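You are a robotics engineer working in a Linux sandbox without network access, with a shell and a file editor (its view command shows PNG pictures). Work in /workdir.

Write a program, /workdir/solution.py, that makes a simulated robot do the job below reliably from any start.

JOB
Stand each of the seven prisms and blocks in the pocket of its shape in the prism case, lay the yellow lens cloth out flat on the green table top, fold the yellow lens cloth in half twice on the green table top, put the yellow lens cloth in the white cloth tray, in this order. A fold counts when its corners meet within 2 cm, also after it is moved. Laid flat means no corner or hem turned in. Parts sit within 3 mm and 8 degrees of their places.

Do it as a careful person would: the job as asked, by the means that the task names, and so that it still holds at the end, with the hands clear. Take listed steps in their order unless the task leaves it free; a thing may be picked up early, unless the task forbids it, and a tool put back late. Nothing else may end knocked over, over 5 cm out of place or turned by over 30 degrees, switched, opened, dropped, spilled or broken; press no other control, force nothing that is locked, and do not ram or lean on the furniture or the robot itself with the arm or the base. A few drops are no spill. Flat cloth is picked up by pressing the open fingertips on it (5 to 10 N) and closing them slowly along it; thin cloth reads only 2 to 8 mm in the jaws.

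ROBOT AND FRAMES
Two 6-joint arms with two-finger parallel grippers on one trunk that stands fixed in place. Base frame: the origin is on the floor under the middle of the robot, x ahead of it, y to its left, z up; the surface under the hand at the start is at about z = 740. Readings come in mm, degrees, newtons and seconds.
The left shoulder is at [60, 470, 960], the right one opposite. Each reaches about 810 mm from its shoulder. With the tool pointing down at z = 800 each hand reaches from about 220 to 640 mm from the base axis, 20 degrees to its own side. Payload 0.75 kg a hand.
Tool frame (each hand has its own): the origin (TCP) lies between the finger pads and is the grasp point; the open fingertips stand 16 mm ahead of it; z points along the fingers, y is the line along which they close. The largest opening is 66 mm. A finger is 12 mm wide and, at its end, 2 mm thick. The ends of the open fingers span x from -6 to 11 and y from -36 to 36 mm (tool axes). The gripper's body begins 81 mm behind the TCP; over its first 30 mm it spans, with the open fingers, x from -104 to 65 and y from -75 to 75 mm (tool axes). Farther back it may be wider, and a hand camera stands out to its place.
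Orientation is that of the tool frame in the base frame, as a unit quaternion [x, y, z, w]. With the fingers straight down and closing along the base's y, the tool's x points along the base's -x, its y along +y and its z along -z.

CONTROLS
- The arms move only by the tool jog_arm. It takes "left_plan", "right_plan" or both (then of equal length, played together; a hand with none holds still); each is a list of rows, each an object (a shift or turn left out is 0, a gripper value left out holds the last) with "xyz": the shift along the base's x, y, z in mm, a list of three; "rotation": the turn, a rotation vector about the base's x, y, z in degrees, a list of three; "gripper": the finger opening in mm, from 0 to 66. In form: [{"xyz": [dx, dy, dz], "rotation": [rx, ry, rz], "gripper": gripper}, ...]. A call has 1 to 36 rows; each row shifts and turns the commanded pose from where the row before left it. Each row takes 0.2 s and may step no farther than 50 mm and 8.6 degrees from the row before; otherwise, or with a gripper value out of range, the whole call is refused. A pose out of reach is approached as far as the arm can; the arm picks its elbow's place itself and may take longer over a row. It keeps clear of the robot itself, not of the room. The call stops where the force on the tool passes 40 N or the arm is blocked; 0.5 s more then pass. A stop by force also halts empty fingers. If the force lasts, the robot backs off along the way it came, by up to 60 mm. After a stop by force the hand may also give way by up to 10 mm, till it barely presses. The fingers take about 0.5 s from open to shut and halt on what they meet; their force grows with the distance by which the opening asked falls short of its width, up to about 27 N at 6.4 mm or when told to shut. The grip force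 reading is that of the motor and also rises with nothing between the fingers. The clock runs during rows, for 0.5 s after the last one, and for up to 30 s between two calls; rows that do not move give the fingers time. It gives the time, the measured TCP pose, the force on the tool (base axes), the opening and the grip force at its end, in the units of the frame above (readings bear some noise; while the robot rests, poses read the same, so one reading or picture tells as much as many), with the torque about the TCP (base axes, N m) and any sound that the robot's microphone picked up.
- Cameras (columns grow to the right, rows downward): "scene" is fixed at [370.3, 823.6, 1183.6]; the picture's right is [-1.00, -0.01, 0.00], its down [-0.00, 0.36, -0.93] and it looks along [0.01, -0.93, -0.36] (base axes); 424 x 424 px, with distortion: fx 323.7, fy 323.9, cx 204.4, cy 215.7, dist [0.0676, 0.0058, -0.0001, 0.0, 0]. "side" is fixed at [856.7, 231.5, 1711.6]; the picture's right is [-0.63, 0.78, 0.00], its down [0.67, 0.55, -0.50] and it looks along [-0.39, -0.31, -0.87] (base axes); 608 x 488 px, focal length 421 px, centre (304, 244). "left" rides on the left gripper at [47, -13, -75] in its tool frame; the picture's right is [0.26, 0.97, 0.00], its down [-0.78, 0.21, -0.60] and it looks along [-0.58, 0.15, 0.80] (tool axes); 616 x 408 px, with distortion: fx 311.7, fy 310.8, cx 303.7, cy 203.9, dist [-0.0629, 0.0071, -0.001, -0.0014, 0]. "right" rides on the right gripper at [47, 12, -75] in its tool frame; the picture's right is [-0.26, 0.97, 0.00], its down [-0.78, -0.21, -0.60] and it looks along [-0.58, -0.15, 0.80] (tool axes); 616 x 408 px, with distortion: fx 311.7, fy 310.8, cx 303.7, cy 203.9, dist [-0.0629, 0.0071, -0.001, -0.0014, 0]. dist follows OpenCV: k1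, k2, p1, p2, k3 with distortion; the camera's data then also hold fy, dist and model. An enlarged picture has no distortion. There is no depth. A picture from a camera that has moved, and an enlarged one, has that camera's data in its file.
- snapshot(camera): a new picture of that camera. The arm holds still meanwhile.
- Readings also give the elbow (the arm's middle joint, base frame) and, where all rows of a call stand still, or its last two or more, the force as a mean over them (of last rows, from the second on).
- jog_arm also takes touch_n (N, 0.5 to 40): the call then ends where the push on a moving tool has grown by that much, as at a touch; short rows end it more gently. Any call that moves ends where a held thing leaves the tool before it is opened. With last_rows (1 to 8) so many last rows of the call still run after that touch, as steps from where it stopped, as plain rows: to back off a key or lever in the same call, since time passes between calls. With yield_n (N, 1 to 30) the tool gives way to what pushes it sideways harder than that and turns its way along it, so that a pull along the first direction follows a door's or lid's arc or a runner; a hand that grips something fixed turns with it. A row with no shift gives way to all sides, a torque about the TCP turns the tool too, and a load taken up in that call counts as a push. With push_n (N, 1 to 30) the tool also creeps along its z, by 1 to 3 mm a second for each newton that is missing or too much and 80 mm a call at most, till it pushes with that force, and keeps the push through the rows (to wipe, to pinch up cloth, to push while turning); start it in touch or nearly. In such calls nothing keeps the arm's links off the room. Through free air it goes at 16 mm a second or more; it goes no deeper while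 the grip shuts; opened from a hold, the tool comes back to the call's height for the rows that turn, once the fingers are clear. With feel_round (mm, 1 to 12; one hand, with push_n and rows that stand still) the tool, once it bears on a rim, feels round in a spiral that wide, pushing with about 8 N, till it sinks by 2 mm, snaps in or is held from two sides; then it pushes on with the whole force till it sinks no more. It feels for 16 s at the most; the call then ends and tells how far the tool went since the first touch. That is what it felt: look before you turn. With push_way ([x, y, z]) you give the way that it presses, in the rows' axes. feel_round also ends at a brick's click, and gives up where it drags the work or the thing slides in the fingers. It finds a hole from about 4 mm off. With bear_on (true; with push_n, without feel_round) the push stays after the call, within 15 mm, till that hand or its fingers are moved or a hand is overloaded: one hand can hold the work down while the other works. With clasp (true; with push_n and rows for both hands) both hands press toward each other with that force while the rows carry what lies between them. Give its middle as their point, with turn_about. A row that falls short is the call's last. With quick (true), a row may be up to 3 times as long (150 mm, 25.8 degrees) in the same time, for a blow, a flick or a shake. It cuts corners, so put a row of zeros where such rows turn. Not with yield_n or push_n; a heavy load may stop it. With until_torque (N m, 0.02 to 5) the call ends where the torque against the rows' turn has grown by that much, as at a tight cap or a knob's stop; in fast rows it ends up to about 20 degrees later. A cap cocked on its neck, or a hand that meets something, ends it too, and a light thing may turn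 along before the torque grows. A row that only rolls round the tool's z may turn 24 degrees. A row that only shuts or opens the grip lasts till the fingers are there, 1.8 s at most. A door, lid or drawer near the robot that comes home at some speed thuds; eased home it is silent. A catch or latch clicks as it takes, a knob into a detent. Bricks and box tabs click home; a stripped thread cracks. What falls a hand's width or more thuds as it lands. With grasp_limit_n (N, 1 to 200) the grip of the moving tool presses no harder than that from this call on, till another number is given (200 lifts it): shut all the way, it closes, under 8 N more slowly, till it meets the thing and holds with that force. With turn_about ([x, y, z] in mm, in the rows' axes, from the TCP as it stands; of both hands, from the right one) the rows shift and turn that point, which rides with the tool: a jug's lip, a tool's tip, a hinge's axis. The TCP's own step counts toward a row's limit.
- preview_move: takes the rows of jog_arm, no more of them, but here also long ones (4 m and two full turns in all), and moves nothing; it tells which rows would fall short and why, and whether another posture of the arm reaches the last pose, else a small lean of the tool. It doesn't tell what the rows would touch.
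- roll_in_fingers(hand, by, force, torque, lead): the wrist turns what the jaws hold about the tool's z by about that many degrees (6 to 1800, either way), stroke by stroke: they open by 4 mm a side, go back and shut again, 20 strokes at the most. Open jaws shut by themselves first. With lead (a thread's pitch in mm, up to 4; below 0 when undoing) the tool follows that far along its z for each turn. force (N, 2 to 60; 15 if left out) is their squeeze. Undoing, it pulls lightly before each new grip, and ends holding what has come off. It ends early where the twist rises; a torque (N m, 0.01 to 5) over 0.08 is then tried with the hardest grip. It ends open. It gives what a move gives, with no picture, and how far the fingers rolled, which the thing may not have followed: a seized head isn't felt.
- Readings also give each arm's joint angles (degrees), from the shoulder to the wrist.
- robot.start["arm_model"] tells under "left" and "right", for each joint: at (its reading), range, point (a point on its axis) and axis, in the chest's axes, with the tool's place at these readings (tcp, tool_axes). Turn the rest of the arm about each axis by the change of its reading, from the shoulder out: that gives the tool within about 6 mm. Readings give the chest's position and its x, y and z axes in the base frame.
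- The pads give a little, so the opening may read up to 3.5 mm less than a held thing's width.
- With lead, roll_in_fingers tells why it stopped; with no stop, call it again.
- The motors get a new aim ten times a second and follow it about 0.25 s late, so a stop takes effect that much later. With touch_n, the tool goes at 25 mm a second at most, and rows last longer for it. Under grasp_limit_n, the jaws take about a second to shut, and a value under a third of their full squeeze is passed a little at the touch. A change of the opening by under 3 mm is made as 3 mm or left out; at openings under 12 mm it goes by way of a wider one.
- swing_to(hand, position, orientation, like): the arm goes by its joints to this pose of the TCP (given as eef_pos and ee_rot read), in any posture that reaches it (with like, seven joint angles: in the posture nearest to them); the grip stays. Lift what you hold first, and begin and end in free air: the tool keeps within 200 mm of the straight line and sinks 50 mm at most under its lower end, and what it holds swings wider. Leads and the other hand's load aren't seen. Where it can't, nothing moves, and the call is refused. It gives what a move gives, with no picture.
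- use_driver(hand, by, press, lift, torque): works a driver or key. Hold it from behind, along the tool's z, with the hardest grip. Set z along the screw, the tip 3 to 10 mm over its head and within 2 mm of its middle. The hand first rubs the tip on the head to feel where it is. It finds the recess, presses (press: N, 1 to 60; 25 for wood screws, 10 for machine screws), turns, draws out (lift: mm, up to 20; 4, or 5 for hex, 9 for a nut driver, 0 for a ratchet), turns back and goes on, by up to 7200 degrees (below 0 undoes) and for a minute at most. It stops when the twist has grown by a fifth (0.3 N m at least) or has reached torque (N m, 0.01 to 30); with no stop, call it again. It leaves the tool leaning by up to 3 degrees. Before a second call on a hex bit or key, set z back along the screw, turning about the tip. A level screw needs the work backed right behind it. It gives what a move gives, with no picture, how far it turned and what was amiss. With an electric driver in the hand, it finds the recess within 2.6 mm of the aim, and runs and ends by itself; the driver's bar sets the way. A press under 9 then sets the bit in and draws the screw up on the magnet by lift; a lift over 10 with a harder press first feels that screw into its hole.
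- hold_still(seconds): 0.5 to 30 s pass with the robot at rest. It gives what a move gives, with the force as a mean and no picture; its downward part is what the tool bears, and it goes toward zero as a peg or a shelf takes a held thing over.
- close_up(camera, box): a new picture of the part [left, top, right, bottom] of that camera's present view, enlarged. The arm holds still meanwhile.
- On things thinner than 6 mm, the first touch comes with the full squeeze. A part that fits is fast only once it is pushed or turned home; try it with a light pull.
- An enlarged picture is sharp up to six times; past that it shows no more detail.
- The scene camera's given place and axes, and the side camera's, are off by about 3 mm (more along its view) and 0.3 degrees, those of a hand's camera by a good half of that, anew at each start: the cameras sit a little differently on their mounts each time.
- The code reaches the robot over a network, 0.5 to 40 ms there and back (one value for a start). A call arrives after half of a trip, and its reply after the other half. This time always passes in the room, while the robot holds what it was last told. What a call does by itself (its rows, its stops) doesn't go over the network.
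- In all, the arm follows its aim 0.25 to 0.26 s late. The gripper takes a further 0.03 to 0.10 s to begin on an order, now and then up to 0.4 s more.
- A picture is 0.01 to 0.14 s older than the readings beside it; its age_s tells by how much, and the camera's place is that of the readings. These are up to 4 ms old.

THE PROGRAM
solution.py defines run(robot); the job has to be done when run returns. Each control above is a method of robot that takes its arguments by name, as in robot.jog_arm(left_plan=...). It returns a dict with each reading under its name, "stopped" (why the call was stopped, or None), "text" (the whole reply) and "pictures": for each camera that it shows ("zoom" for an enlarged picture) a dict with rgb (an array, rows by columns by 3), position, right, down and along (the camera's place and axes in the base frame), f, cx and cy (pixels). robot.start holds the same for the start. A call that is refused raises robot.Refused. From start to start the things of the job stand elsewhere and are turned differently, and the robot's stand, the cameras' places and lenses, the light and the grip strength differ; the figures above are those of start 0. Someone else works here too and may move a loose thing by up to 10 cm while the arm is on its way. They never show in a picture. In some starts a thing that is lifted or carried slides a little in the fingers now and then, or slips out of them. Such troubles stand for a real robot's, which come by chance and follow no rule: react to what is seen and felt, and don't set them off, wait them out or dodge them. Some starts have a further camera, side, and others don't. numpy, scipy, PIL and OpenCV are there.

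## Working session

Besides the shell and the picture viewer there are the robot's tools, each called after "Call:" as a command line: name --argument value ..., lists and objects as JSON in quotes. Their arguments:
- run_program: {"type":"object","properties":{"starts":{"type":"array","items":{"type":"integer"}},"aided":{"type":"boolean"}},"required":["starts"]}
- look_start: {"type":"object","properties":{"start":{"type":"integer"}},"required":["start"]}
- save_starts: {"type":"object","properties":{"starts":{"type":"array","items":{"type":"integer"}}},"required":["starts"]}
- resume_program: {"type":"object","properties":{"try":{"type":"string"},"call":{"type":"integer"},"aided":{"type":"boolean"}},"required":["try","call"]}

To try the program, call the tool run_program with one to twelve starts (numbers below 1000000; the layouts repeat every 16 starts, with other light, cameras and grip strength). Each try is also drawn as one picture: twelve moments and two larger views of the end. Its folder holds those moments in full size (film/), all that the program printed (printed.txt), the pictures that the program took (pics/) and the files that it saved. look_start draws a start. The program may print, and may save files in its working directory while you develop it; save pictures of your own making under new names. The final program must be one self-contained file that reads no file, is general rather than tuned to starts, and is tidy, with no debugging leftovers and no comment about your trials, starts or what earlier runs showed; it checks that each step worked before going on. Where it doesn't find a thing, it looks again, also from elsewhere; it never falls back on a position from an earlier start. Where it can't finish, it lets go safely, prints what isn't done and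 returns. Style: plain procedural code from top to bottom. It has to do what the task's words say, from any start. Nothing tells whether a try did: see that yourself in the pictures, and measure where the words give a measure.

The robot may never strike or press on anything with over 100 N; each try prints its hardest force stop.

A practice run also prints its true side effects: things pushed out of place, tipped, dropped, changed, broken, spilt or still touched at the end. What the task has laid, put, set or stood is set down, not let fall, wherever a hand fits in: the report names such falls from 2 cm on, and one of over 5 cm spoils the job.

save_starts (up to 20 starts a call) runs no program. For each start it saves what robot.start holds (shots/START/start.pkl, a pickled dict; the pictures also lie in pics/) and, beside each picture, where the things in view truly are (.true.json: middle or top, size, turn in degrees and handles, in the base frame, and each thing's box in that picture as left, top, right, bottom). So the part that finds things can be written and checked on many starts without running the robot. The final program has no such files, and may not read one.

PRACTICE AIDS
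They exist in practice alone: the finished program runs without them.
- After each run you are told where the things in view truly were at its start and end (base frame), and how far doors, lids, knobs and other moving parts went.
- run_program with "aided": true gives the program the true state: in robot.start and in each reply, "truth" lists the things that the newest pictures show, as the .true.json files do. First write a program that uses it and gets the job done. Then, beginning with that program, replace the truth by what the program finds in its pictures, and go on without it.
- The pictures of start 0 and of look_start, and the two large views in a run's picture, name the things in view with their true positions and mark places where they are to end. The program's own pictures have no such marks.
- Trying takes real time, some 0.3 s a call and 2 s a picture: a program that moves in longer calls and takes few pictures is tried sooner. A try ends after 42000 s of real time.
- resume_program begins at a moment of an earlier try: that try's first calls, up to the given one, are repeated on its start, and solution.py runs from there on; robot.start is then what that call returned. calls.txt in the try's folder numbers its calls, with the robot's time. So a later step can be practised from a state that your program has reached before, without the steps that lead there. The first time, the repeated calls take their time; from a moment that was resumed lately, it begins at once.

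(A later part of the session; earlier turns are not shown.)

View /workdir/v/a.png

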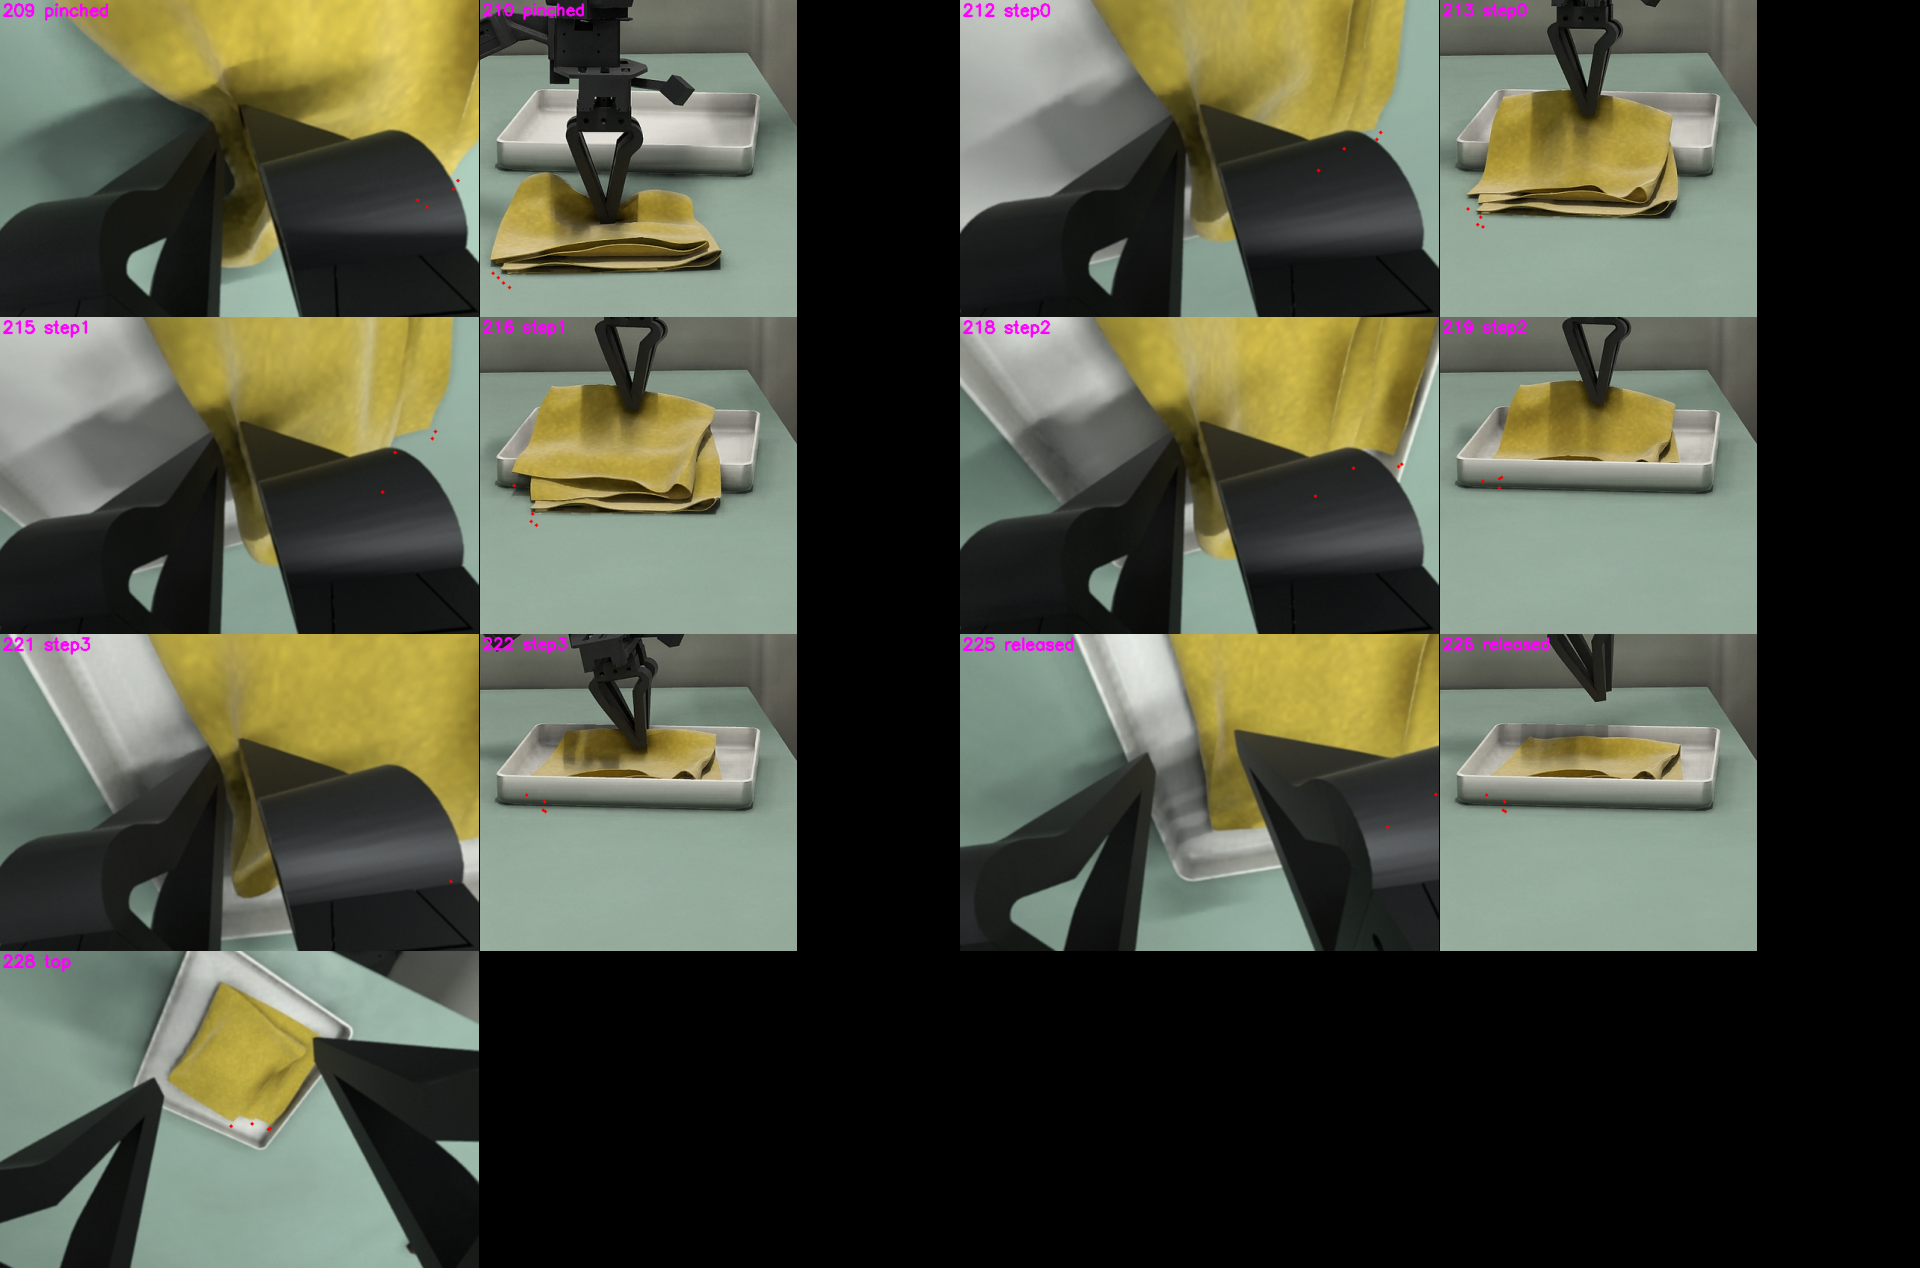

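```bash
cd /workdir && wc -l src/*.py && cat src/10_arm.py src/20_move.py
```

```text
   204 src/10_arm.py
   192 src/20_move.py
   133 src/30_see.py
   171 src/40_case.py
    76 src/45_calibrate.py
   209 src/50_prisms.py
   449 src/60_handle.py
   234 src/70_cloth.py
   364 src/80_fold.py
   115 src/85_spread.py
   278 src/87_folds.py
   115 src/88_job.py
    14 src/90_start.py
  2554 total
"""Stand seven prisms in their case, then spread a lens cloth, fold it twice and put it in its tray.

All lengths are in mm and all angles in degrees. A pose is a pair (position, rotation matrix).
"""
import itertools

import cv2
import numpy as np
from scipy import ndimage
from scipy.optimize import least_squares, linear_sum_assignment
from scipy.spatial import cKDTree
from scipy.spatial.transform import Rotation

HANDS = ("left", "right")
TABLE_Z = 740.0
UP = np.array([0.0, 0.0, 1.0])

# What the program knows at the moment: the robot, its last readings, and a record for each arm.
world = {}


# ---------------------------------------------------------------- geometry

def unit(v):
    v = np.asarray(v, float)
    return v / (np.linalg.norm(v, axis=-1, keepdims=True) + 1e-12)


def turn(axis, angle):
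    """Rotation matrix about the base axis 0, 1 or 2."""
    c, s = np.cos(np.radians(angle)), np.sin(np.radians(angle))
    i, j = (axis + 1) % 3, (axis + 2) % 3
    R = np.eye(3)
    R[i, i] = R[j, j] = c
    R[j, i], R[i, j] = s, -s
    return R


def to_matrix(rotvec):
    return cv2.Rodrigues(np.radians(np.asarray(rotvec, float)))[0]


def to_rotvec(R):
    return Rotation.from_matrix(R).as_rotvec(degrees=True)


def heading(v):
    return float(np.degrees(np.arctan2(v[1], v[0])))


def bearing(angle):
    return np.array([np.cos(np.radians(angle)), np.sin(np.radians(angle)), 0.0])


def wrap(angle, period=360.0):
    return (angle + period / 2) % period - period / 2


def lifted(xy, z):
    return np.array([xy[0], xy[1], z], float)


def pointing(yaw, lean=0.0):
    """Fingers down, leaning by `lean` toward the heading `yaw`, and closing across that heading."""
    return turn(2, yaw) @ turn(1, 180.0 - lean)


def compose(a, b):
    return a[0] + a[1] @ b[0], a[1] @ b[1]


def inverse(a):
    return -a[1].T @ a[0], a[1].T


def apply(pose, points):
    return np.asarray(points, float) @ pose[1].T + pose[0]


def blend(a, b, t):
    return a[0] + t * (b[0] - a[0]), to_matrix(t * to_rotvec(b[1] @ a[1].T)) @ a[1]


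def gap(a, b):
    """Distance and angle between two poses."""
    return float(np.linalg.norm(a[0] - b[0])), float(np.linalg.norm(to_rotvec(a[1] @ b[1].T)))


# ---------------------------------------------------------------- the arms' kinematics

UPPER_ARM, ELBOW_SET, FOREARM, HAND_LENGTH = 305.9, 11.22, 299.9, 199.8
JOINTS = [0, 1, 3, 4, 5, 6]
JOINT_LOW = np.array([-175.0, -104.0, 25.0, -175.0, -105.0, -175.0])
JOINT_HIGH = np.array([175.0, 70.0, 178.0, 175.0, 126.0, 175.0])
SENSE = {"left": np.array([-1, 1, 1, -1, 1, -1.0]), "right": np.ones(6)}
TOOL_AXES = turn(1, 90.0)


def chain(hand, q):
    """Tool pose, elbow and wrist of the ideal arm at the joint angles q."""
    q = q * SENSE[hand]
    waist = turn(2, q[0])
    elbow = world[hand]["shoulder"] + waist @ turn(1, q[1] + ELBOW_SET)[:, 2] * UPPER_ARM
    forearm = waist @ turn(1, q[1] + q[2] - 90.0)
    wrist = elbow + forearm[:, 0] * FOREARM
    R = forearm @ turn(0, q[3]) @ turn(1, q[4]) @ turn(0, q[5]) @ TOOL_AXES
    return (wrist + R[:, 2] * HAND_LENGTH, R), elbow, wrist


def ideal_joints(hand, pose, near):
    """Joint angles of the ideal arm for a pose, with the wrist's posture nearest to `near`; None beyond reach."""
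    d = pose[0] - pose[1][:, 2] * HAND_LENGTH - world[hand]["shoulder"]
    span, rise = np.linalg.norm(d), np.degrees(np.arctan2(d[2], np.hypot(d[0], d[1])))
    if not 60.0 < span < UPPER_ARM + FOREARM - 0.5:
        return None
    at_shoulder = np.degrees(np.arccos((UPPER_ARM ** 2 + span ** 2 - FOREARM ** 2) / (2 * UPPER_ARM * span)))
    at_wrist = np.degrees(np.arccos((FOREARM ** 2 + span ** 2 - UPPER_ARM ** 2) / (2 * FOREARM * span)))
    waist, shoulder, pitch = heading(d), 90.0 - rise - at_shoulder - ELBOW_SET, at_wrist - rise
    W = (turn(2, waist) @ turn(1, pitch)).T @ pose[1] @ TOOL_AXES.T
    bend = np.degrees(np.arccos(np.clip(W[0, 0], -1, 1)))
    roll, spin = heading([-W[2, 0], W[1, 0]]), heading([W[0, 2], W[0, 1]])
    options = [np.array([waist, shoulder, pitch + 90.0 - shoulder, *w]) * SENSE[hand]
               for w in ((roll, bend, spin), (wrap(roll + 180.0), -bend, wrap(spin + 180.0)))]
    return min(options, key=lambda q: np.abs(q - near)[3:5].sum())


def gravity_load(hand, q):
    """Rough torque of the arm's weight on each joint, in N m."""
    (_, R), elbow, wrist = chain(hand, q)
    shoulder, waist = world[hand]["shoulder"], q[0] * SENSE[hand][0]
    out, along = bearing(waist), unit(wrist - elbow)
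    hand_centre = wrist + 90.0 * R[:, 2] - 15.0 * R[:, 0]
    moment = np.cross(hand_centre - wrist, -UP) * 0.009
    pitch_axis = to_matrix(along * q[3] * SENSE[hand][3]) @ bearing(waist + 90.0)
    at_elbow = ((hand_centre - elbow) * 0.009 + (wrist - elbow) * 0.0035) @ out
    at_shoulder = at_elbow + (elbow - shoulder) @ out * 0.020
    return np.array([0.0, at_shoulder, at_elbow, moment @ along, moment @ pitch_axis, moment @ R[:, 2]]) * SENSE[hand]


# The calibration of an arm: joint zeros, joint flex, shift and tilt of its foot, shift and tilt of its camera.
ZEROS, FLEX, FOOT_SHIFT, FOOT_TILT, LENS_SHIFT, LENS_TILT = (
    slice(0, 6), slice(6, 12), slice(12, 15), slice(15, 18), slice(18, 21), slice(21, 24))
CALIBRATION_SPREAD = np.array([1.0, 0.8, 0.8, 3.0, 2.0, 3.0] + [0.01, 0.06, 0.1, 0.5, 0.5, 0.01]
                              + [1.0] * 3 + [0.3] * 3 + [2.0] * 3 + [0.2] * 3)


def foot_pose(hand, calibration):
    R, shoulder = to_matrix(calibration[FOOT_TILT]), world[hand]["shoulder"]
    return shoulder - R @ shoulder + calibration[FOOT_SHIFT], R


def tool_at(hand, q, calibration=None, load=None):
    """Where the tool truly is when the joints read q."""
    c = world[hand]["calibration"] if calibration is None else calibration
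    load = gravity_load(hand, q) if load is None else load
    return compose(foot_pose(hand, c), chain(hand, q + c[ZEROS] + c[FLEX] * load)[0])


def camera_mount(hand, calibration=None):
    c = world[hand]["calibration"] if calibration is None else calibration
    position, R = world[hand]["mount"]
    return position + c[LENS_SHIFT], to_matrix(c[LENS_TILT]) @ R


def joints_for(hand, pose, near=None, margin=2.0):
    """Joint readings that truly bring the tool to a pose; None if it is out of reach."""
    c = world[hand]["calibration"]
    near = world[hand]["q"] if near is None else near
    q = ideal_joints(hand, compose(inverse(foot_pose(hand, c)), pose), near + c[ZEROS])
    if q is None:
        return None
    q = q - c[ZEROS] - c[FLEX] * gravity_load(hand, q - c[ZEROS])
    room = np.array([1.0, 1.0, 4.0, 3.0, 2.0, 3.0]) * margin
    return q if np.all((q > JOINT_LOW + room) & (q < JOINT_HIGH - room)) else None


def posture_for(hand, pose, margin=2.0):
    """Joints for a pose with the wrist bent the usual way and clear of its straight position; else None."""
    q = joints_for(hand, pose, np.array([0.0, 0.0, 0.0, 0.0, 90.0, 0.0]), margin)
    return q if q is not None and q[4] > 14.0 and abs(q[3]) < 110.0 else None


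def tool(hand):
    return tool_at(hand, world[hand]["q"])


def opening(hand):
    return world["readings"][hand + "_opening"]


def read_joints(hand, readings):
    """Joint angles, sharpened with the finer readings of the elbow and the tool."""
    q = np.array(readings[hand + "_joint angles"], float)[JOINTS]
    R = Rotation.from_quat(readings[hand + "_ee_rot"]).as_matrix()

    def misfit(x):
        (position, axes), elbow, _ = chain(hand, x)
        twist = axes @ R.T
        return np.r_[(x - q) / 0.04, (position - readings[hand + "_eef_pos"]) / 0.15,
                     (elbow - readings[hand + "_elbow"]) / 0.2, (twist - twist.T)[[2, 0, 1], [1, 2, 0]] / 0.0016]

    r = misfit(q)
    slope = np.array([(misfit(q + 0.01 * e) - r) / 0.01 for e in np.eye(6)]).T
    return q - np.linalg.lstsq(slope, r, rcond=None)[0]


# ---------------------------------------------------------------- moving the arms

# A joint rests short of its command: its weight sags it, and friction holds it anywhere in a band.
# An arm's "slack" tells where in that band each joint is, from -1 to 1.
SAG = np.array([0.0, 0.17, 0.125, 0.5, 0.6, 0.0])
BAND = np.array([0.15, 0.50, 0.48, 0.12, 0.20, 0.15])
BAND_PER_LOAD = np.array([0.0, 0.09, 0.0, 0.0, 0.0, 0.0])


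def friction_band(hand, q):
    return BAND + BAND_PER_LOAD * np.abs(gravity_load(hand, q))


def command_for(hand, q, slack):
    return q - SAG * gravity_load(hand, q) + slack * friction_band(hand, q)


def take_readings(reply, commands=None):
    """Note a reply; `commands` holds the last joint command of each hand that was moved."""
    world["readings"] = reply
    for hand in HANDS:
        arm = world[hand]
        q = read_joints(hand, reply)
        if commands and hand in commands:
            command = q if reply["stopped"] else commands[hand]
            slack = (command - command_for(hand, q, 0.0)) / friction_band(hand, q)
            arm["slack"] = np.clip(slack, -1.0, 1.0)
        arm["q"] = q
    return reply


def rows_along(hand, path):
    """The rows that lead the joints through `path`, and the last joint command."""
    arm = world[hand]
    q, slack = arm["q"], arm["slack"]
    command = command_for(hand, q, slack)
    pose, rows = chain(hand, command)[0], []
    for target in path:
        moving = np.abs(target - q) > 0.03
        slack, q = np.where(moving, np.sign(target - q), slack), np.where(moving, target, q)
        command = command_for(hand, target, slack)
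        ahead = chain(hand, command)[0]
        rows.append({"xyz": ahead[0] - pose[0], "rotation": to_rotvec(ahead[1] @ pose[1].T)})
        pose = ahead
    return rows, command


def within_row_limits(rows):
    """Carry what exceeds a row's limits over to the next row."""
    shift, twist, result = np.zeros(3), np.eye(3), []
    for row in rows:
        shift, twist = shift + row["xyz"], to_matrix(row["rotation"]) @ twist
        step = shift * min(1.0, 49.0 / (np.linalg.norm(shift) + 1e-9))
        rotvec = to_rotvec(twist)
        rotvec *= min(1.0, 8.5 / (np.linalg.norm(rotvec) + 1e-9))
        shift, twist = shift - step, twist @ to_matrix(-rotvec)
        result.append(dict(row, xyz=step.tolist(), rotation=rotvec.tolist()))
    return result


def follow(paths, grips=None, **options):
    """Lead one or both hands through joint paths of equal length; `grips` gives openings row by row."""
    count = len(next(iter(paths.values())))
    for first in range(0, count, 36):
        plans, commands = {}, {}
        for hand, path in paths.items():
            rows, commands[hand] = rows_along(hand, path[first:first + 36])
            for row, grip in zip(rows, (grips or {}).get(hand, [])[first:first + 36]):
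                row["gripper"] = float(np.clip(grip, 0.0, 66.0))
            plans[hand + "_plan"] = within_row_limits(rows)
        reply = take_readings(world["robot"].jog_arm(**plans, **options), commands)
        if reply["stopped"]:
            return False
    return True


def pace(tracks, speed):
    """Rows for dense joint tracks of equal length: at most `speed` mm a row, easing in and out."""
    effort = 0.0
    for hand, track in tracks.items():
        poses = [chain(hand, q)[0] for q in track]
        steps = np.array([gap(a, b) for a, b in zip(poses, poses[1:])])
        swing = np.abs(np.diff(track, axis=0)).max(axis=1)
        effort = np.maximum(effort, np.max([steps[:, 0] / speed, steps[:, 1] / 7.0, swing / 12.0], axis=0))
    marks = np.r_[0.0, np.cumsum(effort + 1e-9)]
    count = int(np.ceil(marks[-1])) + (2 if marks[-1] > 1.0 else 1 if marks[-1] > 0.3 else 0)
    weights = np.minimum(np.minimum(np.arange(1, count + 1) / 2.0, np.arange(count, 0, -1) / 2.5), 1.0)
    at = np.cumsum(weights) / weights.sum() * marks[-1]
    return {hand: np.array([np.interp(at, marks, joint) for joint in np.array(track).T]).T
            for hand, track in tracks.items()}


def straight_track(hand, poses, q=None, steps=8):
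    """Joints along straight lines through `poses`, from q on; None where the arm cannot follow them."""
    track = [world[hand]["q"] if q is None else q]
    for goal in poses:
        origin = tool_at(hand, track[-1])
        for t in np.arange(1, steps + 1) / steps:
            ahead = joints_for(hand, blend(origin, goal, t), track[-1], margin=0.5)
            if ahead is None or np.abs(ahead - track[-1]).max() > 60.0:
                return None
            track.append(ahead)
    return np.array(track)


def move(goals, speed=30.0, grips=None, **options):
    """Move hands in straight lines through their lists of poses. Tells whether they got through."""
    tracks = {hand: straight_track(hand, poses) for hand, poses in goals.items()}
    if any(track is None for track in tracks.values()):
        return False
    return follow(pace(tracks, speed), {hand: [grip] for hand, grip in (grips or {}).items()}, **options)


def settle(goals, tolerance=1.0, tries=3):
    """Bring hands to their poses, correcting until they are within `tolerance`."""
    for _ in range(tries):
        off = {hand: [pose] for hand, pose in goals.items()
               if np.max(np.array(gap(tool(hand), pose)) / [1.0, 0.6]) > tolerance}
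        if not off or not move(off, speed=15.0):
            break
    return all(gap(tool(hand), pose)[0] < 3.0 * tolerance for hand, pose in goals.items())


def set_grips(grips, rows=1, **options):
    """Open or shut fingers, evenly over some rows, with the arms at rest."""
    plans = {hand + "_plan": [{"gripper": float(np.clip(g, 0.0, 66.0))}
                              for g in np.linspace(opening(hand), grip, rows + 1)[1:]]
             for hand, grip in grips.items()}
    return take_readings(world["robot"].jog_arm(**plans, **options))


# A finger's sections in the tool frame: z, least and greatest x, and its inner and outer y from the pad.
FINGER = np.array([[-75.0, -25, 23, 5, 28], [-51, -36, 27, 4, 28], [-34, -29, 13, 3, 24], [16, -7, 5.5, 0, 2.5]])
# The rest of the hand as boxes (middle and half size): rail, camera, housing and wrist.
BODY = np.array([[[0, 0, -95], [33, 77, 16]], [[42, 0, -89], [23, 25, 11]],
                 [[-75, 0, -118], [40, 27, 22]], [[0, 0, -175], [42, 45, 65]]], float)


def box_corners(centre, half):
    return np.asarray(centre, float) + np.array(list(itertools.product((-1, 1), repeat=3))) * half


def finger_corners(section, gape, side):
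    z, x_low, x_high, y_in, y_out = section
    return np.array([[x, side * (gape / 2 + y), z] for x in (x_low, x_high) for y in (y_in, y_out)])


BODY_CORNERS = np.concatenate([box_corners(*box) for box in BODY])


def lowest_point(pose, gape=66.0, load=()):
    """Height of the lowest point of the hand and of the points `load` (tool frame) that it carries."""
    fingers = [finger_corners(section, gape, side) for section in FINGER for side in (-1, 1)]
    return apply(pose, np.concatenate([BODY_CORNERS, *fingers, np.reshape(load, (-1, 3))]))[:, 2].min()


def clearance(pose, gape, points):
    """Distance from the hand, with the space between its fingers, to the nearest of some points."""
    local = apply(inverse(pose), np.reshape(points, (-1, 3)))
    x, y, z = local.T
    x_low, x_high, _, y_out = (np.interp(z, FINGER[:, 0], column) for column in FINGER[:, 1:].T)
    beyond = [np.c_[np.maximum(x_low - x, x - x_high), np.abs(y) - gape / 2 - y_out, np.abs(z + 30.0) - 46.0]]
    beyond += [np.abs(local - middle) - half for middle, half in BODY]
    return min(np.linalg.norm(part.clip(0), axis=1).min(initial=np.inf) for part in beyond)


def swing_track(hand, goal, floor, load):
    """Joints from here to the joints `goal`, arched to keep the hand above `floor`; a load is kept at that height."""
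    track = np.linspace(world[hand]["q"], goal, 25)
    ends = [lowest_point(tool_at(hand, q), load=load) for q in track[[0, -1]]]
    for k, way in enumerate(track[1:-1], 1):
        least = min(floor, ends[0] + 25.0 * k, ends[1] + 25.0 * (24 - k))
        most = max(floor, ends[0] - 10.0 * k, ends[1] - 10.0 * (24 - k)) if len(load) else np.inf
        for _ in range(6):
            pose = tool_at(hand, way)
            height = lowest_point(pose, load=load)
            lack = np.clip(height, least, most) - height
            if abs(lack) < 1.0:
                break
            way[1] -= np.degrees(lack / max(np.linalg.norm((pose[0] - world[hand]["shoulder"])[:2]), 250.0))
    return track


def swing(hand, goal, floor=TABLE_Z + 70.0, speed=45.0, grip=None, load=()):
    """Take a hand through free air to the joints `goal`. Tells whether it arrived."""
    for _ in range(2):
        follow(pace({hand: swing_track(hand, goal, floor, load)}, speed), None if grip is None else {hand: [grip]})
        if gap(tool(hand), tool_at(hand, goal))[0] < 15.0 and np.abs(world[hand]["q"] - goal).max() < 25.0:
            return True
    return False
```

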